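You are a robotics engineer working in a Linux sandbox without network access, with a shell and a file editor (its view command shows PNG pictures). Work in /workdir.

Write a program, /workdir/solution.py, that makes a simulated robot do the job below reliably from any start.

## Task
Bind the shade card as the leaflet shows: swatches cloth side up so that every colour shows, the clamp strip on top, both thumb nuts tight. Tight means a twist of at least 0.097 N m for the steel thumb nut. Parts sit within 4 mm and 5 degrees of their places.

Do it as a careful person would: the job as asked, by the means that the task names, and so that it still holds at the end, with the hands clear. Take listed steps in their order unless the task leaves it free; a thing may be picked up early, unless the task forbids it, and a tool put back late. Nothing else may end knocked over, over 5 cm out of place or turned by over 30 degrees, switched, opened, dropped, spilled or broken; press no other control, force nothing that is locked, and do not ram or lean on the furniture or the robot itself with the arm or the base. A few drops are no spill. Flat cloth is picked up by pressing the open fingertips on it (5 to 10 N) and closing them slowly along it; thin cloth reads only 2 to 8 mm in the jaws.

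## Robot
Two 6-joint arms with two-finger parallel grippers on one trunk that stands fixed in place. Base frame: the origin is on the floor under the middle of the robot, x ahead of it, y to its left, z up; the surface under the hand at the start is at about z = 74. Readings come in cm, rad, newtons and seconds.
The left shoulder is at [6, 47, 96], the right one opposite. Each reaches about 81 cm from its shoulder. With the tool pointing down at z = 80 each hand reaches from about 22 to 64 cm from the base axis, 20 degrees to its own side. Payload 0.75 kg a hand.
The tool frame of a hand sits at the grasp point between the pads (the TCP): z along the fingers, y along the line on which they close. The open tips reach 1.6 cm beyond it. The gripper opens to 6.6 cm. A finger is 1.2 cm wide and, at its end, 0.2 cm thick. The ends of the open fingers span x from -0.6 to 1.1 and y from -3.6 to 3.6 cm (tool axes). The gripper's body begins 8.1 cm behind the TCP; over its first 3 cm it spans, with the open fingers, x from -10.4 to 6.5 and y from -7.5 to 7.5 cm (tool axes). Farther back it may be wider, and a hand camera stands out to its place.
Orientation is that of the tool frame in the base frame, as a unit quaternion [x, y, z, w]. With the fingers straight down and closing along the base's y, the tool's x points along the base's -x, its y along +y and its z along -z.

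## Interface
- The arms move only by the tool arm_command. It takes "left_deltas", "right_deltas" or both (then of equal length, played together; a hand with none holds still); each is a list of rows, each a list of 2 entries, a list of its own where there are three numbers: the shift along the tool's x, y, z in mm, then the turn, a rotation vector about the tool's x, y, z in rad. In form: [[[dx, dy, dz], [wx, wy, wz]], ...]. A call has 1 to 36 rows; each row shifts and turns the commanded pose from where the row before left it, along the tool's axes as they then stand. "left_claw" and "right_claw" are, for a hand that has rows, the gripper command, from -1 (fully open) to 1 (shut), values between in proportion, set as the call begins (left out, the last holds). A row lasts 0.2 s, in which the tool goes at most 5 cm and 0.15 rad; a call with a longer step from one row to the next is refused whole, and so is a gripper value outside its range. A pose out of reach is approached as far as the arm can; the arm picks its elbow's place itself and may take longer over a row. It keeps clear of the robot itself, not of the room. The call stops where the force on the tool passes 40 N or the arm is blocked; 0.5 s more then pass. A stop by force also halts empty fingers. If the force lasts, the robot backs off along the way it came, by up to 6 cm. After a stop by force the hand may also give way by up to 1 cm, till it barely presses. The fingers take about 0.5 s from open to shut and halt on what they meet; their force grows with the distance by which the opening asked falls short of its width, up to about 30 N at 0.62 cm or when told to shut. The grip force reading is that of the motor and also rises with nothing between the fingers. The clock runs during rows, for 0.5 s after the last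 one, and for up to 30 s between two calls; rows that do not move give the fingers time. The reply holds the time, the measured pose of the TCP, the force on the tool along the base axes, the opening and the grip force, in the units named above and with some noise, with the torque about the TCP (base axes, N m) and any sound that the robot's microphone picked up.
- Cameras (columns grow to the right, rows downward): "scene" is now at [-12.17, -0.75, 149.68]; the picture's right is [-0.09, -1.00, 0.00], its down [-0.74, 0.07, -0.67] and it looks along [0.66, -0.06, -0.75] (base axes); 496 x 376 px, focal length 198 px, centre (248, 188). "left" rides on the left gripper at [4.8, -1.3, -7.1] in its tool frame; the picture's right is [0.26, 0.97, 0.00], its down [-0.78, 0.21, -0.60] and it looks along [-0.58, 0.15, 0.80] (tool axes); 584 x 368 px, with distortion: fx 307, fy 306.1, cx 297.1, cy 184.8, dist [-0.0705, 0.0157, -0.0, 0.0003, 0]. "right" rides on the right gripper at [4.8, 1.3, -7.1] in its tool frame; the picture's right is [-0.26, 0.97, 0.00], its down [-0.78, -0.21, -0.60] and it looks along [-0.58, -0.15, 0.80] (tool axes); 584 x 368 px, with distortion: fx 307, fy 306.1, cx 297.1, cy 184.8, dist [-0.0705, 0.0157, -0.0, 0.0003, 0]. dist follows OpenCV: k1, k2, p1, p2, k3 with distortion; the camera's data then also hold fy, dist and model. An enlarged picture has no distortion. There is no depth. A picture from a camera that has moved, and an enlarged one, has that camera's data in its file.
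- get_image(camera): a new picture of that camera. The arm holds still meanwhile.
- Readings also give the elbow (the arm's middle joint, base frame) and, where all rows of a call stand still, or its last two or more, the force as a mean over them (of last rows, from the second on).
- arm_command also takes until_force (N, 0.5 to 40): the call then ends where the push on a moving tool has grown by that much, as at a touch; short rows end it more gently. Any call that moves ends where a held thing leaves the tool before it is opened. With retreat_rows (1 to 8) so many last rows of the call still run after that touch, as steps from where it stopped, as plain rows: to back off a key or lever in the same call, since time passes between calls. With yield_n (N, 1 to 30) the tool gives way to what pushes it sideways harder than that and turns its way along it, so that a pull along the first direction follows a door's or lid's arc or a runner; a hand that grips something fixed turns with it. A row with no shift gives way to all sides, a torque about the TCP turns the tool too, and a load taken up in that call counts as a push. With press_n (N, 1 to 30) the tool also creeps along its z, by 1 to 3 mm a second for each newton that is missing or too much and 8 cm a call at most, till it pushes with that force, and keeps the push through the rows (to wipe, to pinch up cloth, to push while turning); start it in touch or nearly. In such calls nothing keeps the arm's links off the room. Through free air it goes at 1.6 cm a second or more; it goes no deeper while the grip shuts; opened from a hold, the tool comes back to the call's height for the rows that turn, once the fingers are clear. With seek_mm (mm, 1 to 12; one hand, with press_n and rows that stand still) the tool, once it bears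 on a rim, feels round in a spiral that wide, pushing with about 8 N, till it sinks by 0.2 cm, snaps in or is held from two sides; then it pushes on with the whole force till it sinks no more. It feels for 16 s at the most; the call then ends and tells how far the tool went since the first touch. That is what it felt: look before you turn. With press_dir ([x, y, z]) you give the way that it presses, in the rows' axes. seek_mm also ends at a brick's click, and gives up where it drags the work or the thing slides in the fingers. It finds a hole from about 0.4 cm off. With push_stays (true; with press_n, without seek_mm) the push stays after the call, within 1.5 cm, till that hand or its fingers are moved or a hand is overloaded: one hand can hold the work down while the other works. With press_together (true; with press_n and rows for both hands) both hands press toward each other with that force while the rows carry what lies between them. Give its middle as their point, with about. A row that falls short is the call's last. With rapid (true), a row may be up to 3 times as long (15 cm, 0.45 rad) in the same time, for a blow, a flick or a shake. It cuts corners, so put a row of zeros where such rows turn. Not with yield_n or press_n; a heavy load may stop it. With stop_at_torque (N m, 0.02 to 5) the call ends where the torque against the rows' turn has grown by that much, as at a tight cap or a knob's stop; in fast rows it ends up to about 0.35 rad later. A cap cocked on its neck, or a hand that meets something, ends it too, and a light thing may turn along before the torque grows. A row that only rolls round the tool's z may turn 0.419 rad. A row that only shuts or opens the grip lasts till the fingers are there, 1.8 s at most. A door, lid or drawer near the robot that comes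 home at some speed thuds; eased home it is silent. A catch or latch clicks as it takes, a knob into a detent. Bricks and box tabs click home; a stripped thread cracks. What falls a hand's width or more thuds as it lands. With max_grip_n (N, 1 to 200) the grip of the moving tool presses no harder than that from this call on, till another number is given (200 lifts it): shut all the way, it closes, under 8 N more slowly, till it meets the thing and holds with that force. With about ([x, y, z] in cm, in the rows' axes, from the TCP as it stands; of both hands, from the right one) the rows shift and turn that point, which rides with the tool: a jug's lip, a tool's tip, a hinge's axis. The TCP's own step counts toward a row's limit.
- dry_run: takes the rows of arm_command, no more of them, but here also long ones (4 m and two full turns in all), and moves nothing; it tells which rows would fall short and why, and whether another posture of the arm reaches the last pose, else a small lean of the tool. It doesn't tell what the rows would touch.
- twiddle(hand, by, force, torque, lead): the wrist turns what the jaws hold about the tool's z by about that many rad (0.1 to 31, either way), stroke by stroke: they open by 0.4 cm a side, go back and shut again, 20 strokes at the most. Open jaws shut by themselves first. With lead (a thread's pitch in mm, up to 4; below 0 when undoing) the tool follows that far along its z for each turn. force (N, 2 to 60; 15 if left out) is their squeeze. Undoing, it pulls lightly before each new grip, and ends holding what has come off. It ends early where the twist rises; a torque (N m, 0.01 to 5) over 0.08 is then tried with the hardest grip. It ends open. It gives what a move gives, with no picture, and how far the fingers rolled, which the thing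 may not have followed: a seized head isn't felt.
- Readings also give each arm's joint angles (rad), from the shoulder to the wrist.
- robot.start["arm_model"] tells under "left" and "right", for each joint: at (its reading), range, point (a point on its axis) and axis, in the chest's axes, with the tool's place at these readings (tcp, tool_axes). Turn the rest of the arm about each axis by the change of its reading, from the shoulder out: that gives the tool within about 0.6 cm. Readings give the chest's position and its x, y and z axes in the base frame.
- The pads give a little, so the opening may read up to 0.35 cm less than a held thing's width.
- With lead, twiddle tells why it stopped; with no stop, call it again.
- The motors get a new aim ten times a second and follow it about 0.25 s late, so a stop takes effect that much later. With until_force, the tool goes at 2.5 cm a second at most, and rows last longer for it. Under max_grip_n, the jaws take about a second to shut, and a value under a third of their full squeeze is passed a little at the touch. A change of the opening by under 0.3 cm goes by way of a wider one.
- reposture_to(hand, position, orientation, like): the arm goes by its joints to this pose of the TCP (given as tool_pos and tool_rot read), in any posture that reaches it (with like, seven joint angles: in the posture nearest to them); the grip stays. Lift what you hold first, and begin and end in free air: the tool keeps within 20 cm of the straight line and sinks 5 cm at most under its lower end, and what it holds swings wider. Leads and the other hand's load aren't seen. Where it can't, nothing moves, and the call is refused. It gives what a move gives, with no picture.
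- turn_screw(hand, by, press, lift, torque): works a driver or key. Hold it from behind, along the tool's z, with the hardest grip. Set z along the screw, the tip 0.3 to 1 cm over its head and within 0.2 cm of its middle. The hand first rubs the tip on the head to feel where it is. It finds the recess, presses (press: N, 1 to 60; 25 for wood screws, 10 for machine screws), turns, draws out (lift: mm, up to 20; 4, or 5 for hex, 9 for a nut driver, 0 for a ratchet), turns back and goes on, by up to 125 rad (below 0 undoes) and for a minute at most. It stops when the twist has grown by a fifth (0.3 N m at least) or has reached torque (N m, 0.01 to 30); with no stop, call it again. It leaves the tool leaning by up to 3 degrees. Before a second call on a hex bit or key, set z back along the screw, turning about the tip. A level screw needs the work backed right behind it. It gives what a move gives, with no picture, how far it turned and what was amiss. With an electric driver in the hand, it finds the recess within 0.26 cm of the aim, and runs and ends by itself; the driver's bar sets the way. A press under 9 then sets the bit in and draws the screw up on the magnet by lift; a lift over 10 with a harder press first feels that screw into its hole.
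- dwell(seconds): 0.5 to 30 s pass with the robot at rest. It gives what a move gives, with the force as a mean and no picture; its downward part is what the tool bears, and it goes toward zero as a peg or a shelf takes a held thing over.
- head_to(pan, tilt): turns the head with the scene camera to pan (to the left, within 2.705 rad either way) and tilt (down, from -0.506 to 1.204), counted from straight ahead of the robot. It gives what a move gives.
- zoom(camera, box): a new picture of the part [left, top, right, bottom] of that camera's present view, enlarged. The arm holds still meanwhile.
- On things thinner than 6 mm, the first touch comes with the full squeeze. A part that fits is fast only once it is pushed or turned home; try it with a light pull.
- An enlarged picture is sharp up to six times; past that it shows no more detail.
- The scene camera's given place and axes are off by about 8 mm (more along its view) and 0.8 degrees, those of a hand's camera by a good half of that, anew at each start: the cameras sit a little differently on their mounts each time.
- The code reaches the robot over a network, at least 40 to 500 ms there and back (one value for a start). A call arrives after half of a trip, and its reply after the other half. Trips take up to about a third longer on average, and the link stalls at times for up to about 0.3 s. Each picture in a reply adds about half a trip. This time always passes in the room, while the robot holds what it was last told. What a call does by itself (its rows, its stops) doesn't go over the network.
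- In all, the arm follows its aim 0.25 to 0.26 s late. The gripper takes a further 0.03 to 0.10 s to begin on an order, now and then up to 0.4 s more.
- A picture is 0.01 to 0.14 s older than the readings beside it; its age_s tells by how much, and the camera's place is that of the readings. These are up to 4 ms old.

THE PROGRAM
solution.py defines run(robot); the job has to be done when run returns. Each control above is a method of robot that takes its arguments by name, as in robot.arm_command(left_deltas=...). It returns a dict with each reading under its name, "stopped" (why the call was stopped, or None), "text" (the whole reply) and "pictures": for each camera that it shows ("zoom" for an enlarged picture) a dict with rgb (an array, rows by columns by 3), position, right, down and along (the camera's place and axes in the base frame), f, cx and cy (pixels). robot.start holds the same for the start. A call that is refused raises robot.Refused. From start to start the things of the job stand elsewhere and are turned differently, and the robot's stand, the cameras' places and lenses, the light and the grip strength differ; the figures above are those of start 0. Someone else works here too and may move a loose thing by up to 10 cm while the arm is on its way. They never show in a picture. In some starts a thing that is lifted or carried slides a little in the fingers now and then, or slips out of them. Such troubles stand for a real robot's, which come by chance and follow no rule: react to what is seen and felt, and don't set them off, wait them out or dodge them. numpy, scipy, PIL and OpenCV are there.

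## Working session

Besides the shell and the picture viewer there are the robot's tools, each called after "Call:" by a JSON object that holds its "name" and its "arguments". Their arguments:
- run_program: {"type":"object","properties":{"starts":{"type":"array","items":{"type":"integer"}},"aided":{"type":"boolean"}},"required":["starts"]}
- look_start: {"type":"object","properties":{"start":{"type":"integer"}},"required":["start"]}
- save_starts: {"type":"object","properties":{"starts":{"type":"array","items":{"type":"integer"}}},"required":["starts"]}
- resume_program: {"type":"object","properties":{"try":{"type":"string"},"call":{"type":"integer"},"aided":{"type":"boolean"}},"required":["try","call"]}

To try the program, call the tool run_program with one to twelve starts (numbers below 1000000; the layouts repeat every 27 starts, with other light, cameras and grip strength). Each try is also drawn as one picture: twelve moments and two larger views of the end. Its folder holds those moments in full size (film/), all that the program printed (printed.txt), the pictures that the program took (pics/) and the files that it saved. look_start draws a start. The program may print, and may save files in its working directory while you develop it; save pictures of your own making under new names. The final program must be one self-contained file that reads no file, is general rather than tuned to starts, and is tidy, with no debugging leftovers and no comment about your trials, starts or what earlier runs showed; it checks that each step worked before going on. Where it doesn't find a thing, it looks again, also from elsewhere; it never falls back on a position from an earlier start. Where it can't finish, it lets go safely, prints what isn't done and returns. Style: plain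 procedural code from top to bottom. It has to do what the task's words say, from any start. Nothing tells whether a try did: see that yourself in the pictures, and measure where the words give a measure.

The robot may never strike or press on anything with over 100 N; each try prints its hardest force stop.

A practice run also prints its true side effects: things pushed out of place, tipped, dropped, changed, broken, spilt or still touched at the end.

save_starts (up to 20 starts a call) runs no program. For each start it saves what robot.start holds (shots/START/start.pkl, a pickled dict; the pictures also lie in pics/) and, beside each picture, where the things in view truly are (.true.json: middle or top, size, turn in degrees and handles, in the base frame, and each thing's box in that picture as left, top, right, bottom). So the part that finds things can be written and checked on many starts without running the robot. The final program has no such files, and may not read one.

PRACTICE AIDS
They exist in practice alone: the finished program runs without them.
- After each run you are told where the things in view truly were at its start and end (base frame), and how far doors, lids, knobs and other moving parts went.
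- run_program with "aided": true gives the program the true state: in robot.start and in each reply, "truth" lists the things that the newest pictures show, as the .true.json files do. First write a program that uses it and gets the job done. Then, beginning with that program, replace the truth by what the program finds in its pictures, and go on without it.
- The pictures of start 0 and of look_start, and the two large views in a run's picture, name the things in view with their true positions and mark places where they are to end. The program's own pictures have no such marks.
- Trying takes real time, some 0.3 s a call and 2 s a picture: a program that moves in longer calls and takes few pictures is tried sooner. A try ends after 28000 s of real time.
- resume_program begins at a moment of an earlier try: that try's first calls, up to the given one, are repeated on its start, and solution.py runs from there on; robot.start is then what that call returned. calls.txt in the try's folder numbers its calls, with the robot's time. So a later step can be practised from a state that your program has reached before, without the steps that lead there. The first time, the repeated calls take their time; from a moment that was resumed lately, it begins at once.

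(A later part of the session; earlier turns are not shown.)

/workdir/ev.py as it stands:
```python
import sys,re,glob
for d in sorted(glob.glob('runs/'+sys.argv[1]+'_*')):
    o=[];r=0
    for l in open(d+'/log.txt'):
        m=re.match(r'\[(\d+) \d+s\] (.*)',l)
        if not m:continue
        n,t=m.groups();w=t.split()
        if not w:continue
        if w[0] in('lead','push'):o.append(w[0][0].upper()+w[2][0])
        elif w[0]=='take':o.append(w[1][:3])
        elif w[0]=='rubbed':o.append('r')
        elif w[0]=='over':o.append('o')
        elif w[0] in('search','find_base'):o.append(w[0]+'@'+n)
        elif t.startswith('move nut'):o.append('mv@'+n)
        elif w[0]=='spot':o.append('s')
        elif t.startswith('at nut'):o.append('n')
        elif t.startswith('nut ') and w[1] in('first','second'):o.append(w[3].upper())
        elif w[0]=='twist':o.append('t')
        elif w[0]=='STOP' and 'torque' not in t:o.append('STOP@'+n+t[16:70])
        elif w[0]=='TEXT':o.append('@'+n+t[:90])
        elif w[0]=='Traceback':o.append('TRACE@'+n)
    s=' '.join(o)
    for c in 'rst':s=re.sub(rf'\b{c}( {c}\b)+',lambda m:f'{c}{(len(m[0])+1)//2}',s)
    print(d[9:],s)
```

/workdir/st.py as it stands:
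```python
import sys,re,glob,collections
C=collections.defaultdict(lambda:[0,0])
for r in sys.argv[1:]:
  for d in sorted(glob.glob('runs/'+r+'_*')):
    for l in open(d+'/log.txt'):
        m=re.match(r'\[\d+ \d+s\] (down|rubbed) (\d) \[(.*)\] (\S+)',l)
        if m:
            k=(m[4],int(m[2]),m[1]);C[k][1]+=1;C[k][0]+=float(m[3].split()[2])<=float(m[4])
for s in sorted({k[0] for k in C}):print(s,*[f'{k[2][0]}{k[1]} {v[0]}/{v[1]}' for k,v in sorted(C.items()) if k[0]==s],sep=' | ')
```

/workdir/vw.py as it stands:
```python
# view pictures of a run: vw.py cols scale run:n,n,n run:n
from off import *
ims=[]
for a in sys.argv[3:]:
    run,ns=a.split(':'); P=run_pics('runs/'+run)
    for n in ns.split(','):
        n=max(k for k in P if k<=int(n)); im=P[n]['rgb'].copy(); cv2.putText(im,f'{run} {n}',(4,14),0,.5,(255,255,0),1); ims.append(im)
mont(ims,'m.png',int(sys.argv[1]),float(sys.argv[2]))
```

Call:
{"name": "run_program", "arguments": {"starts": [137,138,140,141,142,144,147,148,153,154,158,161], "aided": true}}

```text
start 137: the program ran to its end; ended at 1277 s after 523 calls; force stops 0; side effects: none; picture: runs/029_start137/film.png
truly, at the start (base frame, cm): shade card base middle [57.4, 0.8, 77.3], turned -83.0 degrees; blue swatch middle [55.0, -22.0, 76.6], turned -90.0 degrees; red swatch middle [55.0, 17.5, 76.6], turned -90.0 degrees; green swatch middle [53.0, 37.5, 76.6], turned -90.0 degrees; yellow swatch middle [52.0, -11.5, 76.6], turned -90.0 degrees; grey swatch middle [51.0, 27.5, 76.6], turned -90.0 degrees; clamp strip middle [59.0, -33.0, 76.6], turned -90.0 degrees; steel thumb nut middle [37.5, -35.7, 74.7], turned 88.0 degrees; steel thumb nut middle [67.8, -17.4, 75.9], turned -56.0 degrees; swatch board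 middle [55.0, 3.0, 75.2], turned -90.0 degrees; pink face towel middle [44.4, -52.6, 76.3], its own corners [[52.6, -52.9, 75.7], [50.3, -60.6, 74.7], [46.8, -62.8, 75.8], [36.8, -45.2, 81.9]], 38% lying open
truly, at the end (base frame, cm): shade card base middle [33.0, 3.4, 76.1], turned 5.0 degrees; blue swatch middle [33.0, 3.8, 75.4], turned 5.0 degrees; red swatch middle [32.8, 5.1, 75.7], turned 5.0 degrees; green swatch middle [32.8, 6.5, 76.0], turned 5.0 degrees; yellow swatch middle [32.6, 7.9, 76.3], turned 5.0 degrees; grey swatch middle [32.5, 9.2, 76.6], turned 5.0 degrees; clamp strip middle [32.2, 11.7, 77.0], turned 5.0 degrees; steel thumb nut middle [30.2, 11.6, 78.0], turned 150.0 degrees; pink face towel middle [44.4, -52.6, 76.3], its own corners [[52.6, -52.9, 75.7], [50.3, -60.6, 74.7], [46.8, -62.8, 75.8], [36.8, -45.2, 81.9]], 38% lying open; towel basket middle [54.5, -53.6, 77.0], turned -90.0 degrees; green face towel middle [63.2, -54.0, 76.9], its own corners [[57.7, -46.2, 75.7], [62.2, -53.4, 74.7], [71.9, -62.7, 79.5], [63.5, -44.5, 76.9]], 29% lying open
The shade card is bound and both nuts are tight.

start 138: the program ran to its end; ended at 1160 s after 454 calls; force stops 0; side effects: none; picture: runs/029_start138/film.png
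truly, at the start (base frame, cm): shade card base middle [57.4, 2.4, 77.3], turned -56.0 degrees; blue swatch middle [54.7, -22.6, 76.6], turned -90.0 degrees; red swatch middle [54.6, 16.9, 76.6], turned -90.0 degrees; green swatch middle [52.6, 36.9, 76.6], turned -90.0 degrees; yellow swatch middle [51.7, -12.1, 76.6], turned -90.0 degrees; grey swatch middle [50.6, 26.9, 76.6], turned -90.0 degrees; clamp strip middle [58.7, -33.5, 76.6], turned -90.0 degrees; steel thumb nut middle [35.3, -15.4, 74.7], turned 91.0 degrees; steel thumb nut middle [52.1, -37.5, 75.9], turned -144.0 degrees; swatch board middle [54.7, 2.4, 75.2], turned -90.0 degrees; pink face towel middle [44.4, -52.6, 76.3], its own corners [[52.6, -52.9, 75.7], [50.3, -60.5, 74.7], [46.8, -62.8, 75.8], [36.8, -45.2, 81.9]], 38% lying open
truly, at the end (base frame, cm): shade card base middle [31.3, 1.0, 76.1], turned 12.0 degrees; blue swatch middle [31.3, 1.3, 75.4], turned 11.0 degrees; red swatch middle [30.9, 2.7, 75.7], turned 11.0 degrees; green swatch middle [30.6, 4.1, 76.0], turned 11.0 degrees; yellow swatch middle [30.4, 5.4, 76.3], turned 11.0 degrees; grey swatch middle [30.0, 6.8, 76.6], turned 11.0 degrees; clamp strip middle [29.6, 9.2, 77.0], turned 11.0 degrees; steel thumb nut middle [27.7, 8.8, 78.0], turned 57.0 degrees; steel thumb nut middle [31.6, 9.6, 78.0], turned -105.0 degrees; pink face towel middle [44.4, -52.6, 76.3], its own corners [[52.6, -52.9, 75.7], [50.3, -60.5, 74.7], [46.8, -62.8, 75.8], [36.8, -45.2, 81.9]], 38% lying open; towel basket middle [54.5, -53.6, 77.0], turned -90.0 degrees; green face towel middle [63.2, -53.9, 76.9], its own corners [[57.7, -46.2, 75.7], [62.2, -53.4, 74.7], [71.9, -62.7, 79.5], [63.5, -44.5, 76.9]], 29% lying open
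The shade card is bound and both nuts are tight.

start 140: the program ran to its end; ended at 1229 s after 527 calls; force stops 0; side effects: none; picture: runs/029_start140/film.png
truly, at the start (base frame, cm): shade card base middle [50.5, 0.8, 77.3], turned -106.0 degrees; blue swatch middle [53.4, -22.4, 76.6], turned -90.0 degrees; red swatch middle [53.5, 17.1, 76.6], turned -90.0 degrees; green swatch middle [51.5, 37.1, 76.6], turned -90.0 degrees; yellow swatch middle [50.4, -11.9, 76.6], turned -90.0 degrees; grey swatch middle [49.5, 27.1, 76.6], turned -90.0 degrees; clamp strip middle [57.4, -33.4, 76.6], turned -90.0 degrees; steel thumb nut middle [42.0, -10.6, 75.9], turned -108.0 degrees; steel thumb nut middle [65.5, -10.9, 75.9], turned -96.0 degrees; swatch board middle [53.5, 2.6, 75.2], turned -90.0 degrees; pink face towel middle [44.4, -52.6, 76.3], its own corners [[52.6, -52.9, 75.7], [50.3, -60.5, 74.7], [46.9, -62.7, 75.8], [36.8, -45.1, 81.9]], 38% lying open
truly, at the end (base frame, cm): shade card base middle [30.5, -0.9, 76.1], turned 169.0 degrees; blue swatch middle [30.3, -1.3, 75.4], turned 169.0 degrees; red swatch middle [30.2, -2.7, 75.7], turned 169.0 degrees; green swatch middle [29.9, -4.0, 76.0], turned 169.0 degrees; yellow swatch middle [29.6, -5.4, 76.3], turned 169.0 degrees; grey swatch middle [29.4, -6.7, 76.6], turned 169.0 degrees; clamp strip middle [28.9, -9.2, 77.0], turned 169.0 degrees; steel thumb nut middle [30.9, -9.6, 78.0], turned -78.0 degrees; steel thumb nut middle [29.4, -18.0, 74.7], turned -9.0 degrees; pink face towel middle [44.4, -52.6, 76.3], its own corners [[52.6, -52.9, 75.7], [50.3, -60.5, 74.7], [46.9, -62.7, 75.8], [36.8, -45.1, 81.9]], 38% lying open; towel basket middle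 [54.5, -53.6, 77.0], turned -90.0 degrees; green face towel middle [63.2, -53.9, 76.9], its own corners [[57.7, -46.1, 75.7], [62.2, -53.4, 74.7], [71.9, -62.7, 79.5], [63.5, -44.5, 76.9]], 29% lying open
Stopped: the second nut does not go on tight. Not done: second nut.

start 141: the program ran to its end; ended at 1199 s after 447 calls; force stops 0; side effects: none; picture: runs/029_start141/film.png
truly, at the start (base frame, cm): shade card base middle [32.4, 12.5, 77.0], turned 10.0 degrees; blue swatch middle [52.0, -17.6, 76.6], turned -87.0 degrees; red swatch middle [50.2, 21.9, 76.6], turned -87.0 degrees; green swatch middle [47.4, 41.8, 76.6], turned -87.0 degrees; yellow swatch middle [48.5, -7.2, 76.6], turned -87.0 degrees; grey swatch middle [45.8, 31.7, 76.6], turned -87.0 degrees; clamp strip middle [56.5, -28.4, 76.6], turned -87.0 degrees; steel thumb nut middle [65.6, -13.5, 75.9], turned 125.0 degrees; swatch board middle [50.9, 7.4, 75.2], turned -87.0 degrees; pink face towel middle [44.4, -52.6, 76.3], its own corners [[52.6, -52.9, 75.7], [50.3, -60.5, 74.7], [46.8, -62.8, 75.8], [36.8, -45.2, 81.9]], 38% lying open
truly, at the end (base frame, cm): shade card base middle [30.0, 5.4, 76.1], turned 3.0 degrees; blue swatch middle [30.1, 5.7, 75.4], turned 3.0 degrees; red swatch middle [29.9, 7.1, 75.7], turned 3.0 degrees; green swatch middle [29.8, 8.5, 76.0], turned 3.0 degrees; yellow swatch middle [29.7, 9.9, 76.3], turned 3.0 degrees; grey swatch middle [29.7, 11.3, 76.6], turned 1.0 degrees; clamp strip middle [29.6, 13.8, 77.0], turned 1.0 degrees; steel thumb nut middle [27.6, 13.7, 78.0], turned 21.0 degrees; steel thumb nut middle [31.6, 13.9, 78.0], turned 67.0 degrees; pink face towel middle [44.4, -52.6, 76.3], its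 own corners [[52.6, -52.9, 75.7], [50.3, -60.5, 74.7], [46.8, -62.8, 75.8], [36.8, -45.2, 81.9]], 38% lying open; towel basket middle [54.5, -53.6, 77.0], turned -90.0 degrees; green face towel middle [63.2, -53.9, 76.9], its own corners [[57.7, -46.2, 75.7], [62.2, -53.4, 74.7], [71.9, -62.7, 79.5], [63.5, -44.5, 76.9]], 29% lying open
The shade card is bound and both nuts are tight.

start 142: the program ran to its end; ended at 1202 s after 462 calls; force stops 5, the hardest at 40 N; side effects: none; picture: runs/029_start142/film.png
truly, at the start (base frame, cm): shade card base middle [43.8, 2.2, 77.3], turned 73.0 degrees; blue swatch middle [53.3, -21.7, 76.6], turned -88.0 degrees; red swatch middle [52.1, 17.8, 76.6], turned -88.0 degrees; green swatch middle [49.5, 37.8, 76.6], turned -88.0 degrees; yellow swatch middle [50.0, -11.2, 76.6], turned -88.0 degrees; grey swatch middle [47.8, 27.7, 76.6], turned -88.0 degrees; clamp strip middle [57.6, -32.5, 76.6], turned -88.0 degrees; steel thumb nut middle [49.8, -41.6, 74.7], turned -1.0 degrees; steel thumb nut middle [54.6, -27.5, 75.9], turned 19.0 degrees; swatch board middle [52.5, 3.3, 75.2], turned -88.0 degrees; pink face towel middle [44.4, -52.6, 76.3], its own corners [[52.6, -52.9, 75.7], [50.3, -60.5, 74.7], [46.8, -62.8, 75.8], [36.8, -45.2, 81.9]], 38% lying open
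truly, at the end (base frame, cm): shade card base middle [31.7, 2.7, 76.1], turned 2.0 degrees; blue swatch middle [31.7, 3.0, 75.4], turned 3.0 degrees; red swatch middle [31.6, 4.4, 75.7], turned 3.0 degrees; green swatch middle [31.5, 5.8, 76.0], turned 2.0 degrees; yellow swatch middle [31.5, 7.2, 76.3], turned 2.0 degrees; grey swatch middle [31.4, 8.5, 76.6], turned 2.0 degrees; clamp strip middle [31.3, 11.1, 77.0], turned 2.0 degrees; steel thumb nut middle [50.1, -41.9, 74.7], turned 0.0 degrees; pink face towel middle [44.1, -54.2, 76.3], its own corners [[52.4, -54.0, 75.7], [50.3, -61.9, 74.7], [46.9, -64.1, 75.6], [36.2, -47.1, 81.9]], 38% lying open; towel basket middle [54.2, -54.7, 77.0], turned -88.0 degrees; green face towel middle [62.9, -54.7, 76.9], its own corners [[57.1, -47.2, 75.8], [61.9, -54.2, 74.7], [72.0, -63.1, 79.4], [62.8, -45.3, 77.0]], 29% lying open
Stopped: the second nut does not go on tight. Not done: second nut.

start 144: the program ran to its end; ended at 933 s after 395 calls; force stops 0; side effects: none; picture: runs/029_start144/film.png
truly, at the start (base frame, cm): shade card base middle [38.2, -2.2, 77.3], turned -103.0 degrees; blue swatch middle [54.9, -25.2, 76.6], turned -89.0 degrees; red swatch middle [54.5, 14.3, 76.6], turned -89.0 degrees; green swatch middle [52.3, 34.3, 76.6], turned -89.0 degrees; yellow swatch middle [51.8, -14.7, 76.6], turned -89.0 degrees; grey swatch middle [50.4, 24.2, 76.6], turned -89.0 degrees; clamp strip middle [59.0, -36.2, 76.6], turned -89.0 degrees; steel thumb nut middle [39.4, -13.8, 75.9], turned 180.0 degrees; steel thumb nut middle [43.3, -31.2, 75.9], turned -117.0 degrees; swatch board middle [54.6, -0.2, 75.2], turned -89.0 degrees; pink face towel middle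 [44.4, -57.6, 76.3], its own corners [[52.6, -57.9, 75.7], [50.3, -65.5, 74.7], [46.9, -67.7, 75.8], [36.8, -50.1, 81.9]], 38% lying open; towel basket middle [54.5, -58.6, 77.0], turned -90.0 degrees; green face towel middle [63.2, -58.9, 76.9], its own corners [[57.7, -51.1, 75.7], [62.2, -58.4, 74.7], [71.9, -67.7, 79.5], [63.5, -49.5, 76.9]], 29% lying open
truly, at the end (base frame, cm): shade card base middle [30.0, -3.2, 76.1], turned 160.0 degrees; blue swatch middle [29.9, -3.6, 75.4], turned 160.0 degrees; red swatch middle [29.5, -4.9, 75.7], turned 160.0 degrees; green swatch middle [29.0, -6.2, 76.0], turned 161.0 degrees; yellow swatch middle [28.5, -7.5, 76.3], turned 160.0 degrees; grey swatch middle [28.1, -8.8, 76.6], turned 160.0 degrees; clamp strip middle [27.2, -11.2, 77.0], turned 160.0 degrees; steel thumb nut middle [29.1, -11.8, 78.0], turned -77.0 degrees; pink face towel middle [44.4, -57.6, 76.3], its own corners [[52.6, -57.9, 75.7], [50.3, -65.5, 74.7], [46.9, -67.7, 75.8], [36.8, -50.1, 81.9]], 38% lying open; towel basket middle [54.5, -58.6, 77.0], turned -90.0 degrees; green face towel middle [63.2, -58.9, 76.9], its own corners [[57.7, -51.1, 75.7], [62.2, -58.4, 74.7], [71.9, -67.7, 79.5], [63.5, -49.5, 76.9]], 29% lying open
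The shade card is bound and both nuts are tight.

start 147: the program ran to its end; ended at 978 s after 438 calls; force stops 0; side effects: none; picture: runs/029_start147/film.png
truly, at the start (base frame, cm): shade card base middle [41.6, 7.5, 77.3], turned 110.0 degrees; blue swatch middle [53.9, -18.7, 76.6], turned -90.0 degrees; red swatch middle [53.9, 20.8, 76.6], turned -90.0 degrees; green swatch middle [51.9, 40.8, 76.6], turned -90.0 degrees; yellow swatch middle [50.9, -8.2, 76.6], turned -90.0 degrees; grey swatch middle [49.9, 30.8, 76.6], turned -90.0 degrees; clamp strip middle [57.9, -29.7, 76.6], turned -90.0 degrees; steel thumb nut middle [42.2, -5.0, 75.9], turned 27.0 degrees; steel thumb nut middle [38.1, -11.7, 75.9], turned 71.0 degrees; swatch board middle [53.9, 6.3, 75.2], turned -90.0 degrees
truly, at the end (base frame, cm): shade card base middle [30.7, -0.8, 76.1], turned 167.0 degrees; blue swatch middle [30.5, -1.1, 75.4], turned 168.0 degrees; red swatch middle [30.2, -2.5, 75.7], turned 168.0 degrees; green swatch middle [30.0, -3.8, 76.0], turned 168.0 degrees; yellow swatch middle [29.8, -5.1, 76.3], turned 167.0 degrees; grey swatch middle [29.5, -6.6, 76.6], turned 167.0 degrees; clamp strip middle [28.8, -9.0, 77.0], turned 167.0 degrees; steel thumb nut middle [30.8, -9.4, 78.0], turned 49.0 degrees; steel thumb nut middle [26.9, -8.5, 78.0], turned 92.0 degrees; pink face towel middle [44.4, -52.6, 76.3], its own corners [[52.6, -52.9, 75.7], [50.3, -60.5, 74.7], [46.9, -62.7, 75.8], [36.8, -45.1, 81.9]], 38% lying open; towel basket middle [54.5, -53.6, 77.0], turned -90.0 degrees; green face towel middle [63.2, -53.9, 76.9], its own corners [[57.7, -46.1, 75.7], [62.2, -53.4, 74.7], [71.9, -62.7, 79.5], [63.5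, -44.5, 76.9]], 29% lying open
The shade card is bound and both nuts are tight.

start 148: the program ran to its end; ended at 1282 s after 587 calls; force stops 0; side effects: none; picture: runs/029_start148/film.png
truly, at the start (base frame, cm): shade card base middle [33.6, -4.4, 76.9], turned 12.0 degrees; blue swatch middle [53.3, -19.1, 76.6], turned -91.0 degrees; red swatch middle [54.1, 20.4, 76.6], turned -91.0 degrees; green swatch middle [52.5, 40.4, 76.6], turned -91.0 degrees; yellow swatch middle [50.5, -8.5, 76.6], turned -91.0 degrees; grey swatch middle [50.3, 30.5, 76.6], turned -91.0 degrees; clamp strip middle [57.1, -30.2, 76.6], turned -91.0 degrees; steel thumb nut middle [61.1, -36.8, 75.9], turned 48.0 degrees; swatch board middle [53.8, 5.9, 75.2], turned -91.0 degrees; pink face towel middle [44.4, -52.6, 76.3], its own corners [[52.6, -52.9, 75.7], [50.3, -60.5, 74.7], [46.8, -62.8, 75.8], [36.8, -45.2, 81.9]], 38% lying open
truly, at the end (base frame, cm): shade card base middle [30.3, -0.7, 76.1], turned 10.0 degrees; blue swatch middle [30.3, -0.4, 75.4], turned 10.0 degrees; red swatch middle [30.0, 1.0, 75.7], turned 10.0 degrees; green swatch middle [29.8, 2.4, 76.0], turned 10.0 degrees; yellow swatch middle [29.5, 3.7, 76.3], turned 10.0 degrees; grey swatch middle [29.3, 5.1, 76.6], turned 9.0 degrees; clamp strip middle [28.9, 7.6, 77.0], turned 9.0 degrees; steel thumb nut middle [30.9, 7.9, 78.0], turned -119.0 degrees; steel thumb nut middle [26.9, 7.2, 78.0], turned 157.0 degrees; pink face towel middle [44.4, -52.6, 76.3], its own corners [[52.6, -52.9, 75.7], [50.3, -60.5, 74.7], [46.8, -62.8, 75.8], [36.8, -45.2, 81.9]], 38% lying open; towel basket middle [54.5, -53.6, 77.0], turned -90.0 degrees; green face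 towel middle [63.2, -53.9, 76.9], its own corners [[57.7, -46.2, 75.7], [62.2, -53.4, 74.7], [71.9, -62.7, 79.5], [63.5, -44.5, 76.9]], 29% lying open
The shade card is bound and both nuts are tight.

start 153: the program ran to its end; ended at 1183 s after 449 calls; force stops 0; side effects: none; picture: runs/029_start153/film.png
truly, at the start (base frame, cm): shade card base middle [57.1, -3.0, 77.3], turned 100.0 degrees; blue swatch middle [53.8, -26.8, 76.6], turned -90.0 degrees; red swatch middle [53.9, 12.7, 76.6], turned -90.0 degrees; green swatch middle [51.9, 32.7, 76.6], turned -90.0 degrees; yellow swatch middle [50.8, -16.3, 76.6], turned -90.0 degrees; grey swatch middle [49.9, 22.7, 76.6], turned -90.0 degrees; clamp strip middle [57.8, -37.8, 76.6], turned -90.0 degrees; steel thumb nut middle [64.8, -39.8, 75.9], turned 65.0 degrees; steel thumb nut middle [38.5, -20.3, 75.9], turned -153.0 degrees; swatch board middle [53.8, -1.8, 75.2], turned -90.0 degrees; pink face towel middle [44.4, -57.6, 76.3], its own corners [[52.6, -57.9, 75.7], [50.3, -65.5, 74.7], [46.8, -67.8, 75.8], [36.8, -50.2, 81.9]], 38% lying open; towel basket middle [54.5, -58.6, 77.0], turned -90.0 degrees; green face towel middle [63.2, -58.9, 76.9], its own corners [[57.7, -51.2, 75.7], [62.2, -58.4, 74.7], [71.9, -67.7, 79.5], [63.5, -49.5, 76.9]], 29% lying open; red sock middle [80.4, -45.9, 74.7], its own corners (two of the hem, then the upper outer ends) [[85.8, -27.7, 75.5], [71.5, -45.7, 74.8], [80.8, -66.0, 74.8], [88.0, -62.2, 75.1]], the middle of its top edge [81.5, -43.7, 74.6], 100% lying open; red sock middle [80.4, -45.9, 74.2], its own corners (two of the hem, then the upper outer ends) [[85.9, -27.5, 74.5], [71.5, -45.7, 74.2], [80.8, -66.1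, 74.2], [88.1, -62.3, 74.2]], the middle of its top edge [81.6, -43.7, 74.2], 100% lying open
truly, at the end (base frame, cm): shade card base middle [29.8, 2.5, 76.1], turned 162.0 degrees; blue swatch middle [29.6, 2.2, 75.4], turned 162.0 degrees; red swatch middle [29.3, 0.8, 75.7], turned 162.0 degrees; green swatch middle [28.8, -0.5, 76.0], turned 162.0 degrees; yellow swatch middle [28.4, -1.8, 76.3], turned 162.0 degrees; grey swatch middle [28.0, -3.2, 76.6], turned 162.0 degrees; clamp strip middle [27.3, -5.5, 77.0], turned 162.0 degrees; steel thumb nut middle [29.1, -6.1, 78.0], turned -176.0 degrees; pink face towel middle [44.4, -57.6, 76.3], its own corners [[52.6, -57.9, 75.7], [50.3, -65.5, 74.7], [46.8, -67.8, 75.8], [36.8, -50.2, 81.9]], 38% lying open; towel basket middle [54.5, -58.6, 77.0], turned -90.0 degrees; green face towel middle [63.2, -58.9, 76.9], its own corners [[57.7, -51.2, 75.7], [62.2, -58.4, 74.7], [71.9, -67.7, 79.5], [63.5, -49.5, 76.9]], 29% lying open
The shade card is bound and both nuts are tight.

start 154: the program ran to its end; ended at 1123 s after 419 calls; force stops 0; side effects: none; picture: runs/029_start154/film.png
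truly, at the start (base frame, cm): shade card base middle [37.2, 13.3, 77.1], turned 170.0 degrees; blue swatch middle [54.2, -19.3, 76.6], turned -90.0 degrees; red swatch middle [54.4, 20.2, 76.6], turned -90.0 degrees; green swatch middle [52.4, 40.2, 76.6], turned -90.0 degrees; yellow swatch middle [51.3, -8.8, 76.6], turned -90.0 degrees; grey swatch middle [50.4, 30.2, 76.6], turned -90.0 degrees; clamp strip middle [58.2, -30.3, 76.6], turned -90.0 degrees; steel thumb nut middle [65.7, -35.9, 75.9], turned -178.0 degrees; steel thumb nut middle [47.0, -26.2, 75.9], turned 178.0 degrees; swatch board middle [54.3, 5.7, 75.2], turned -90.0 degrees; pink face towel middle [44.4, -52.6, 76.3], its own corners [[52.6, -52.9, 75.7], [50.3, -60.5, 74.7], [46.8, -62.8, 75.8], [36.8, -45.2, 81.9]], 38% lying open
truly, at the end (base frame, cm): shade card base middle [28.7, -3.6, 76.1], turned 169.0 degrees; blue swatch middle [28.5, -3.9, 75.4], turned 169.0 degrees; red swatch middle [28.4, -5.3, 75.7], turned 169.0 degrees; green swatch middle [28.1, -6.7, 76.0], turned 169.0 degrees; yellow swatch middle [27.8, -8.0, 76.3], turned 169.0 degrees; grey swatch middle [27.5, -9.4, 76.6], turned 169.0 degrees; clamp strip middle [27.1, -11.9, 77.0], turned 169.0 degrees; steel thumb nut middle [25.1, -11.5, 78.0], turned 63.0 degrees; steel thumb nut middle [29.1, -12.2, 78.0], turned -141.0 degrees; pink face towel middle [44.4, -52.6, 76.3], its own corners [[52.6, -52.9, 75.7], [50.3, -60.5, 74.7], [46.8, -62.8, 75.8], [36.8, -45.2, 81.9]], 38% lying open; towel basket middle [54.5, -53.6, 77.0], turned -90.0 degrees; green face towel middle [63.2, -53.9, 76.9], its own corners [[57.7, -46.2, 75.7], [62.2, -53.4, 74.7], [71.9, -62.7, 79.5], [63.5, -44.5, 76.9]],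 29% lying open
The shade card is bound and both nuts are tight.

start 158: the program ran to its end; ended at 1052 s after 430 calls; force stops 0; side effects: none; picture: runs/029_start158/film.png
truly, at the start (base frame, cm): shade card base middle [36.9, -1.6, 77.1], turned 19.0 degrees; blue swatch middle [55.0, -22.0, 76.6], turned -90.0 degrees; red swatch middle [55.0, 17.5, 76.6], turned -90.0 degrees; green swatch middle [53.0, 37.5, 76.6], turned -90.0 degrees; yellow swatch middle [52.0, -11.5, 76.6], turned -90.0 degrees; grey swatch middle [51.0, 27.5, 76.6], turned -90.0 degrees; clamp strip middle [59.0, -33.0, 76.6], turned -90.0 degrees; steel thumb nut middle [37.4, -34.4, 74.7], turned 167.0 degrees; steel thumb nut middle [51.2, -29.3, 75.9], turned 91.0 degrees; swatch board middle [55.0, 3.0, 75.2], turned -90.0 degrees; pink face towel middle [44.4, -52.6, 76.3], its own corners [[52.6, -52.9, 75.7], [50.3, -60.6, 74.7], [46.8, -62.8, 75.8], [36.8, -45.2, 81.9]], 38% lying open
truly, at the end (base frame, cm): shade card base middle [32.4, 3.7, 76.1], turned 11.0 degrees; blue swatch middle [32.3, 3.9, 75.4], turned 11.0 degrees; red swatch middle [32.0, 5.4, 75.7], turned 11.0 degrees; green swatch middle [31.8, 6.8, 76.0], turned 11.0 degrees; yellow swatch middle [31.4, 8.1, 76.3], turned 11.0 degrees; grey swatch middle [31.2, 9.5, 76.6], turned 11.0 degrees; clamp strip middle [30.7, 11.9, 77.0], turned 11.0 degrees; steel thumb nut middle [32.7, 12.3, 78.0], turned 175.0 degrees; steel thumb nut middle [28.8, 11.5, 78.0], turned -26.0 degrees; pink face towel middle [44.4, -52.6, 76.3], its own corners [[52.6, -52.9, 75.7], [50.3, -60.6, 74.7], [46.8, -62.8, 75.8], [36.8, -45.2, 81.9]], 38% lying open; towel basket middle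 [54.5, -53.6, 77.0], turned -90.0 degrees; green face towel middle [63.2, -54.0, 76.9], its own corners [[57.7, -46.2, 75.7], [62.2, -53.4, 74.7], [71.9, -62.7, 79.5], [63.5, -44.5, 76.9]], 29% lying open
The shade card is bound and both nuts are tight.

start 161: the program ran to its end; ended at 933 s after 380 calls; force stops 0; side effects: none; picture: runs/029_start161/film.png
truly, at the start (base frame, cm): shade card base middle [46.1, 4.2, 77.3], turned -93.0 degrees; blue swatch middle [52.4, -18.7, 76.6], turned -92.0 degrees; red swatch middle [53.6, 20.8, 76.6], turned -92.0 degrees; green swatch middle [52.2, 40.8, 76.6], turned -92.0 degrees; yellow swatch middle [49.7, -8.1, 76.6], turned -92.0 degrees; grey swatch middle [49.9, 30.9, 76.6], turned -92.0 degrees; clamp strip middle [56.0, -29.8, 76.6], turned -92.0 degrees; steel thumb nut middle [49.3, -31.1, 75.9], turned 126.0 degrees; steel thumb nut middle [45.7, -37.1, 75.9], turned -144.0 degrees; pink face towel middle [44.4, -52.6, 76.3], its own corners [[52.6, -52.9, 75.7], [50.3, -60.5, 74.7], [46.9, -62.7, 75.8], [36.8, -45.1, 81.9]], 38% lying open; towel basket middle [54.5, -53.6, 77.0], turned -90.0 degrees; swatch board middle [53.1, 6.3, 75.2], turned -92.0 degrees; green face towel middle [63.2, -53.9, 76.9], its own corners [[57.7, -46.1, 75.7], [62.2, -53.4, 74.7], [71.9, -62.7, 79.5], [63.5, -44.5, 76.9]], 29% lying open
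truly, at the end (base frame, cm): shade card base middle [29.3, -2.1, 76.1], turned 177.0 degrees; blue swatch middle [29.3, -2.4, 75.4], turned 177.0 degrees; red swatch middle [29.2, -3.8, 75.7], turned 177.0 degrees; green swatch middle [29.2, -5.2, 76.0], turned 177.0 degrees; yellow swatch middle [29.0, -6.6, 76.3], turned 177.0 degrees; grey swatch middle [29.0, -8.0, 76.6], turned 177.0 degrees; clamp strip middle [28.8, -10.5, 77.0], turned 177.0 degrees; steel thumb nut middle [30.9, -10.6, 78.0], turned -168.0 degrees; steel thumb nut middle [26.9, -10.4, 78.0], turned -80.0 degrees; pink face towel middle [44.4, -52.6, 76.3], its own corners [[52.6, -52.9, 75.7], [50.3, -60.5, 74.7], [46.9, -62.7, 75.8], [36.8, -45.1, 81.9]], 38% lying open; towel basket middle [54.5, -53.6, 77.0], turned -90.0 degrees; green face towel middle [63.2, -53.9, 76.9], its own corners [[57.7, -46.1, 75.7], [62.2, -53.4, 74.7], [71.9, -62.7, 79.5], [63.5, -44.5, 76.9]], 29% lying open
The shade card is bound and both nuts are tight.
```

```bash
cd /workdir; python ev.py 029; python st.py 029
```

```text
start137 find_base@33 Ll Ll Ll blu o r red o r2 gre o r yel o gre STOP@191 stopped in row 9 (left hand): the held thing left the search@200 gre o str o mv@250 n mv@264 n n o r3 SEATED t10 s mv@398 n n o r SEATED t4 SEATED t10
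start138 find_base@33 Ll Ll Ll Pl blu o r red o r gre o yel o r gre o str o mv@221 s mv@230 n n o SEATED t9 mv@347 n n o SEATED t4 SEATED t2
start140 find_base@33 Lr Lr blu STOP@66 stopped in row 8 (right hand): the held thing left th search@75 blu o red o r gre o r yel o gre o r2 str o n o SEATED t3 mv@307 n STOP@313 stopped in row 18 (right hand): the held thing left t n o SPINNING mv@377 n mv@389 n mv@405 n mv@418 n mv@430 n mv@442 n mv@454 n mv@466 n mv@478 n mv@490 n mv@502 n mv@515 n TRACE@525
start141 find_base@33 Ll Pl blu o red o gre o yel o gre o str o mv@197 n mv@213 n n o SEATED t6 mv@314 n n o SEATED t11 SEATED t9
start142 find_base@33 Ll Pl blu o red o gre o r yel o gre o str o r mv@201 n n o SEATED t11 mv@316 n mv@327 n mv@337 n mv@347 STOP@351 stopped in row 4 (right hand): the force on the tool  n mv@357 n mv@367 n mv@377 STOP@380 stopped in row 3 (right hand): the force on the tool  STOP@381 stopped in row 4 (right hand): the force on the tool  n mv@387 n mv@397 n mv@407 n mv@417 n mv@427 STOP@430 stopped in row 4 (right hand): the force on the tool  n mv@439 n mv@449 STOP@453 stopped in row 4 (right hand): the force on the tool  n TRACE@458
start144 find_base@33 mv@37 n Lr blu o red o r2 gre o r yel o gre o str o n o SEATED t8 s n o SEATED t2 SEATED t2
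start147 find_base@33 Lr Pr Pr blu o red o gre o r2 yel o gre o r str o str str o n o SEATED t2 n o SEATED t12 SEATED t9
start148 find_base@33 Pr Lr blu o red o gre o r yel o r2 gre o str o n o SEATED t3 mv@309 n n o r SEATED SEATED SEATED t42 SEATED find_base@538 SEATED t10 SEATED t4
start153 find_base@33 Lr Pr blu o red o r gre o r yel o gre o r str o n n n n o r SEATED t7 n o SEATED t4 SEATED t9
start154 find_base@33 Lr blu o red o r gre o r yel o gre o r2 o str o n o SEATED t4 mv@302 n n o r SEATED t2 SEATED t10
start158 find_base@33 Ll Pl blu o r2 red o gre o yel o gre o r str o mv@201 n n o r3 SEATED t6 mv@315 n n o r SEATED t2 SEATED t7
start161 find_base@33 Ll Ll blu o red o r2 gre o r yel o gre o r2 str o n o SEATED t4 n o SEATED t4 SEATED t2
0.35 | d0 53/74 | r0 18/21 | d1 2/3 | r1 0/1
0.50 | d0 16/23 | r0 5/7 | d1 0/2 | r1 0/2 | d2 0/2 | r2 2/2
0.58 | d0 59/73 | r0 11/14 | d1 2/3 | r1 0/1 | d2 1/1
```

```bash
cd /workdir && awk '/nut first nut seated/{f=1} f' runs/029_start140/log.txt | grep -v twist | cut -c1-150 | head -70
```

```text
[291 717s] nut first nut seated
[294 722s] gripped nut 0.95 [-0.06 -0.09 -0.34] 0.09 [(78.0, -73.0, 0)]
[307 742s] nut standing 0.95 0.97 [ 65.53 -11.08  75.84] h0.0 t0.1
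[307 742s] move nut right [ 65.13 -11.32  76.99] h-147.8 t144.0 [ 51.77 -28.28  77.05] h-37.3 t144.0
[309 749s] nut standing 0.90 0.97 [ 65.63 -11.12  75.88] h0.0 t0.2
[311 753s] at nut [ 0.    0.01 -0.02 -0.05 -0.03 -0.32]
[313 759s] STOP arm_command stopped in row 18 (right hand): the held thing left the tool; the commanded pose is now the measured one
[319 770s] nut standing 0.94 1.00 [ 56.13 -22.23  75.91] h0.0 t0.1
[321 776s] nut standing 0.72 0.97 [ 56.13 -22.22  75.86] h-0.0 t0.1
[323 780s] at nut [ 0.01  0.   -0.04  0.03  0.09  0.03]
[326 788s] tips [0.42 0.92] [ 0.02 -0.01 -0.06  0.    0.   -0.79]
[326 788s] gripped nut 0.94 [ 0.   -0.01 -0.2 ] 0.28 [(78.0, -78.0, 0), (79.8, -31.0, 179)]
[331 797s] over [-0.04 -0.05 -0.31  0.1  -0.13  0.  ]
[332 800s] down 0 [ 0.08 -0.02 -0.01 -0.04 -0.04 -0.01] 0.50
[333 800s] gripped nut 0.95 [-0.03 -0.07 -0.  ] 0.09 [(78.0, -78.0, 0), (78.2, -31.0, 180)]
[336 804s] gripped nut 0.92 [-0.06 -0.08 -0.29] 0.14 [(78.0, -78.0, 0), (78.0, -31.0, 180)]
[343 823s] gripped nut 0.94 [-0.01 -0.01 -0.29] 0.09 [(78.0, -78.0, 0), (78.0, 11.0, 180)]
[350 843s] gripped nut 0.94 [-0.05  0.   -0.31] 0.13 [(78.0, -78.0, 0), (78.0, 60.0, 180)]
[358 868s] gripped nut 0.94 [-0.09 -0.   -0.31] 0.11 [(78.0, -78.0, 0), (78.0, 104.0, 180)]
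[366 893s] gripped nut 0.89 [-0.14  0.02 -0.27] 0.10 [(78.0, -78.0, 0), (78.0, 148.0, 180)]
[368 896s] nut second nut spinning
[377 922s] nut standing 0.97 0.98 [ 29.34 -17.91  74.59] h0.0 t0.0
[377 922s] move nut right [ 29.47 -18.18  75.79] h114.9 t180.0 [ 29.35 -18.3   75.9 ] h81.1 t180.0
[379 926s] nut standing 0.97 0.97 [ 29.31 -17.88  74.62] h-0.0 t0.0
[381 930s] at nut [ 0.05 -0.08 -0.    0.34  0.09  0.31]
[389 946s] nut standing 0.96 0.97 [ 29.47 -18.13  74.63] h-0.0 t0.0
[389 946s] move nut right [ 29.4  -18.59  75.78] h-99.1 t144.0 [ 29.26 -18.91  75.53] h81.1 t146.0
[392 959s] nut standing 0.99 1.00 [ 29.51 -17.97  74.63] h0.0 t0.3
[396 966s] at nut [ 0.01  0.01 -0.06 -0.04 -0.1   0.07]
[405 990s] nut standing 0.28 0.27 [ 29.16 -18.22  72.82] h0.0 t0.0
[405 990s] nut lying 0.64 [ 29.06 -18.21  74.75] 83.00
[405 990s] move nut right [ 29.02 -18.51  75.95] h83.0 t180.0 [ 29.35 -18.3   75.9 ] h81.1 t180.0
[407 994s] nut standing 0.33 0.48 [ 29.09 -19.07  73.25] h0.0 t0.0
[407 994s] nut lying 0.77 [ 29.16 -18.19  74.75] 82.00
[410 1000s] at nut [-0.03 -0.06  0.02  0.29 -0.12 -0.05]
[418 1014s] nut standing 0.28 0.39 [ 29.17 -18.43  73.1 ] h0.0 t0.0
[418 1014s] nut lying 0.59 [ 29.11 -18.02  74.75] 79.00
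[418 1014s] move nut right [ 29.05 -18.31  75.95] h79.0 t180.0 [ 29.35 -18.3   75.9 ] h81.1 t180.0
[420 1018s] nut standing 0.32 0.38 [ 29.1  -18.89  73.27] h0.0 t0.0
[420 1018s] nut lying 0.76 [ 29.22 -18.03  74.75] 82.00
[422 1022s] at nut [-0.07 -0.07 -0.02  0.08 -0.3   0.1 ]
[430 1037s] nut standing 0.30 0.34 [ 29.13 -18.62  73.55] h-0.0 t0.0
[430 1037s] nut lying 0.62 [ 29.33 -17.91  74.75] 83.00
[430 1037s] move nut right [ 29.29 -18.21  75.95] h83.0 t180.0 [ 29.35 -18.3   75.9 ] h81.1 t180.0
[432 1041s] nut standing 0.30 0.34 [ 29.05 -19.18  72.  ] h0.0 t0.1
[432 1041s] nut lying 0.73 [ 29.31 -17.8   74.75] 82.00
[434 1045s] at nut [-0.03 -0.08 -0.06  0.05 -0.03  0.36]
[442 1060s] nut standing 0.28 0.25 [ 28.9  -18.36  73.12] h0.0 t0.0
[442 1060s] nut lying 0.62 [ 29.08 -18.06  74.75] 79.00
[442 1060s] move nut right [ 29.03 -18.36  75.95] h79.0 t180.0 [ 29.35 -18.3   75.9 ] h81.1 t180.0
[444 1064s] nut standing 0.34 0.44 [ 29.14 -18.77  73.38] h0.0 t0.1
[444 1064s] nut lying 0.77 [ 29.23 -18.    74.75] 82.00
[446 1068s] at nut [-0.03 -0.06  0.06 -0.01 -0.38  0.1 ]
[454 1083s] nut standing 0.30 0.44 [ 29.4  -18.08  73.97] h0.0 t0.0
[454 1083s] nut lying 0.61 [ 29.2  -17.87  74.75] 79.00
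[454 1083s] move nut right [ 29.14 -18.16  75.95] h79.0 t180.0 [ 29.35 -18.3   75.9 ] h81.1 t180.0
[456 1087s] nut standing 0.28 0.30 [ 29.19 -18.56  73.54] h0.0 t0.0
[456 1087s] nut lying 0.77 [ 29.35 -17.88  74.75] 82.00
[458 1091s] at nut [ 0.03 -0.04 -0.11 -0.05  0.04  0.01]
[466 1106s] nut standing 0.32 0.41 [ 29.14 -18.62  73.09] h0.0 t0.0
[466 1106s] nut lying 0.62 [ 29.16 -18.23  74.75] 83.00
[466 1106s] move nut right [ 29.12 -18.53  75.95] h83.0 t180.0 [ 29.35 -18.3   75.9 ] h81.1 t180.0
[468 1110s] nut standing 0.35 0.38 [ 29.17 -18.89  73.58] h0.0 t0.1
[468 1110s] nut lying 0.79 [ 29.23 -18.2   74.75] 82.00
[470 1114s] at nut [ 0.03 -0.01  0.03  0.21 -0.19 -0.21]
[478 1129s] nut standing 0.33 0.47 [ 29.46 -18.1   74.18] h-0.0 t0.0
[478 1129s] nut lying 0.63 [ 29.48 -17.97  74.75] 79.00
[478 1129s] move nut right [ 29.42 -18.27  75.95] h79.0 t180.0 [ 29.35 -18.3   75.9 ] h81.1 t180.0
[480 1133s] nut standing 0.29 0.31 [ 29.28 -18.68  73.46] h0.0 t0.1
[480 1133s] nut lying 0.76 [ 29.46 -17.95  74.75] 82.00
```

```bash
cd /workdir && awk '/nut first nut seated/{f=1} f' runs/029_start142/log.txt | grep -v 'twist\|standing' | cut -c1-140 | head -50; python vw.py 2 1 029_start142:35,316,318,349
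```

```text
[283 741s] nut first nut seated
[286 745s] gripped nut 0.98 [-0.17  0.04 -0.24] 0.03 [(78.0, 105.0, 0)]
[300 764s] gripped nut 0.98 [-0.23  0.03 -0.26] 0.11 [(78.0, 105.0, 0)]
[316 798s] nut lying 0.75 [ 50.52 -41.47  74.75] 90.00
[316 798s] move nut right [ 50.52 -41.    75.9 ] h90.0 t144.0 [43.15 11.61 77.05] h-122.4 t144.0
[319 813s] nut lying 0.50 [ 50.47 -41.44  74.75] 90.00
[323 821s] at nut [-0.36  0.12 -0.52 -0.1  -0.23  0.06]
[327 830s] nut lying 0.59 [ 50.49 -41.46  74.75] 90.00
[327 830s] move nut right [ 50.49 -41.    75.9 ] h90.0 t144.0 [43.15 11.61 77.05] h-122.4 t144.0
[329 838s] nut lying 0.51 [ 50.43 -41.56  74.75] 90.00
[333 846s] at nut [-0.34  0.23 -0.39 -0.45 -0.34 -0.26]
[337 855s] nut lying 0.64 [ 50.54 -41.45  74.75] 90.00
[337 855s] move nut right [ 50.54 -40.99  75.9 ] h90.0 t144.0 [43.15 11.61 77.05] h-122.4 t144.0
[339 864s] nut lying 0.49 [ 50.44 -41.51  74.75] 90.00
[343 872s] at nut [-0.37  0.41 -0.54 -0.6   0.09  0.13]
[347 881s] nut lying 0.65 [ 50.51 -41.44  74.75] 90.00
[347 881s] move nut right [ 50.74 -41.04  75.9 ] h60.0 t144.0 [43.15 11.61 77.05] h-122.4 t144.0
[349 891s] nut lying 0.44 [ 50.41 -41.46  74.75] 86.00
[351 896s] STOP arm_command stopped in row 4 (right hand): the force on the tool passed its limit at 40 N (the readings are from after the s
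[351 896s] at nut [-0.17 -0.14 -1.35 -0.77  0.9  -0.16]
[357 907s] nut lying 0.63 [ 50.47 -41.43  74.75] 90.00
[357 907s] move nut right [ 50.24 -41.03  75.9 ] h120.0 t144.0 [43.15 11.61 77.05] h-122.4 t144.0
[359 916s] nut lying 0.49 [ 50.58 -41.53  74.75] 90.00
[363 925s] at nut [-0.73  0.56 -0.81 -1.06 -0.64  0.67]
[367 934s] nut lying 0.63 [ 50.44 -41.47  74.75] 90.00
[367 934s] move nut right [ 50.44 -41.    75.9 ] h90.0 t144.0 [43.15 11.61 77.05] h-122.4 t144.0
[369 943s] nut lying 0.47 [ 50.42 -41.48  74.75] 90.00
[373 951s] at nut [-0.39  0.03 -0.28  0.06 -0.48 -0.76]
[377 961s] nut lying 0.62 [ 50.45 -41.46  74.75] 86.00
[377 961s] move nut right [ 50.07 -41.2   75.9 ] h146.0 t144.0 [43.15 11.61 77.05] h-122.4 t144.0
[379 973s] nut lying 0.46 [ 50.72 -41.56  74.75] 94.00
[380 975s] STOP arm_command stopped in row 3 (right hand): the force on the tool passed its limit at 40 N (the readings are from after the s
[381 977s] STOP arm_command stopped in row 4 (right hand): the force on the tool passed its limit at 40 N (the readings are from after the s
[381 977s] at nut [ 1.42  0.54 -2.52 -1.49  0.63  0.36]
[387 989s] nut lying 0.64 [ 50.54 -41.45  74.75] 94.00
[387 989s] move nut right [ 50.74 -41.03  75.9 ] h64.0 t144.0 [43.15 11.61 77.05] h-122.4 t144.0
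[389 999s] nut lying 0.41 [ 50.36 -41.51  74.75] 90.00
[393 1007s] at nut [-0.59  0.29 -1.02 -0.62  0.07  0.12]
[397 1016s] nut lying 0.61 [ 50.47 -41.44  74.75] 86.00
[397 1016s] move nut right [ 50.26 -41.03  75.9 ] h116.0 t144.0 [43.15 11.61 77.05] h-122.4 t144.0
[399 1027s] nut lying 0.46 [ 50.49 -41.46  74.75] 90.00
[403 1035s] at nut [-0.69  0.47 -0.85 -1.   -0.28  0.96]
[407 1045s] nut lying 0.60 [ 50.56 -41.43  74.75] 90.00
[407 1045s] move nut right [ 50.56 -40.97  75.9 ] h90.0 t144.0 [43.15 11.61 77.05] h-122.4 t144.0
[409 1054s] nut lying 0.49 [ 50.46 -41.53  74.75] 90.00
[413 1062s] at nut [-0.34  0.17 -0.5  -0.29  0.09 -0.48]
[417 1072s] nut lying 0.62 [ 50.52 -41.47  74.75] 94.00
[417 1072s] move nut right [ 50.73 -41.05  75.9 ] h64.0 t144.0 [43.15 11.61 77.05] h-122.4 t144.0
[419 1082s] nut lying 0.42 [ 50.42 -41.48  74.75] 86.00
[423 1090s] at nut [-0.17 -0.08 -1.32 -0.62  0.91 -0.39]
```

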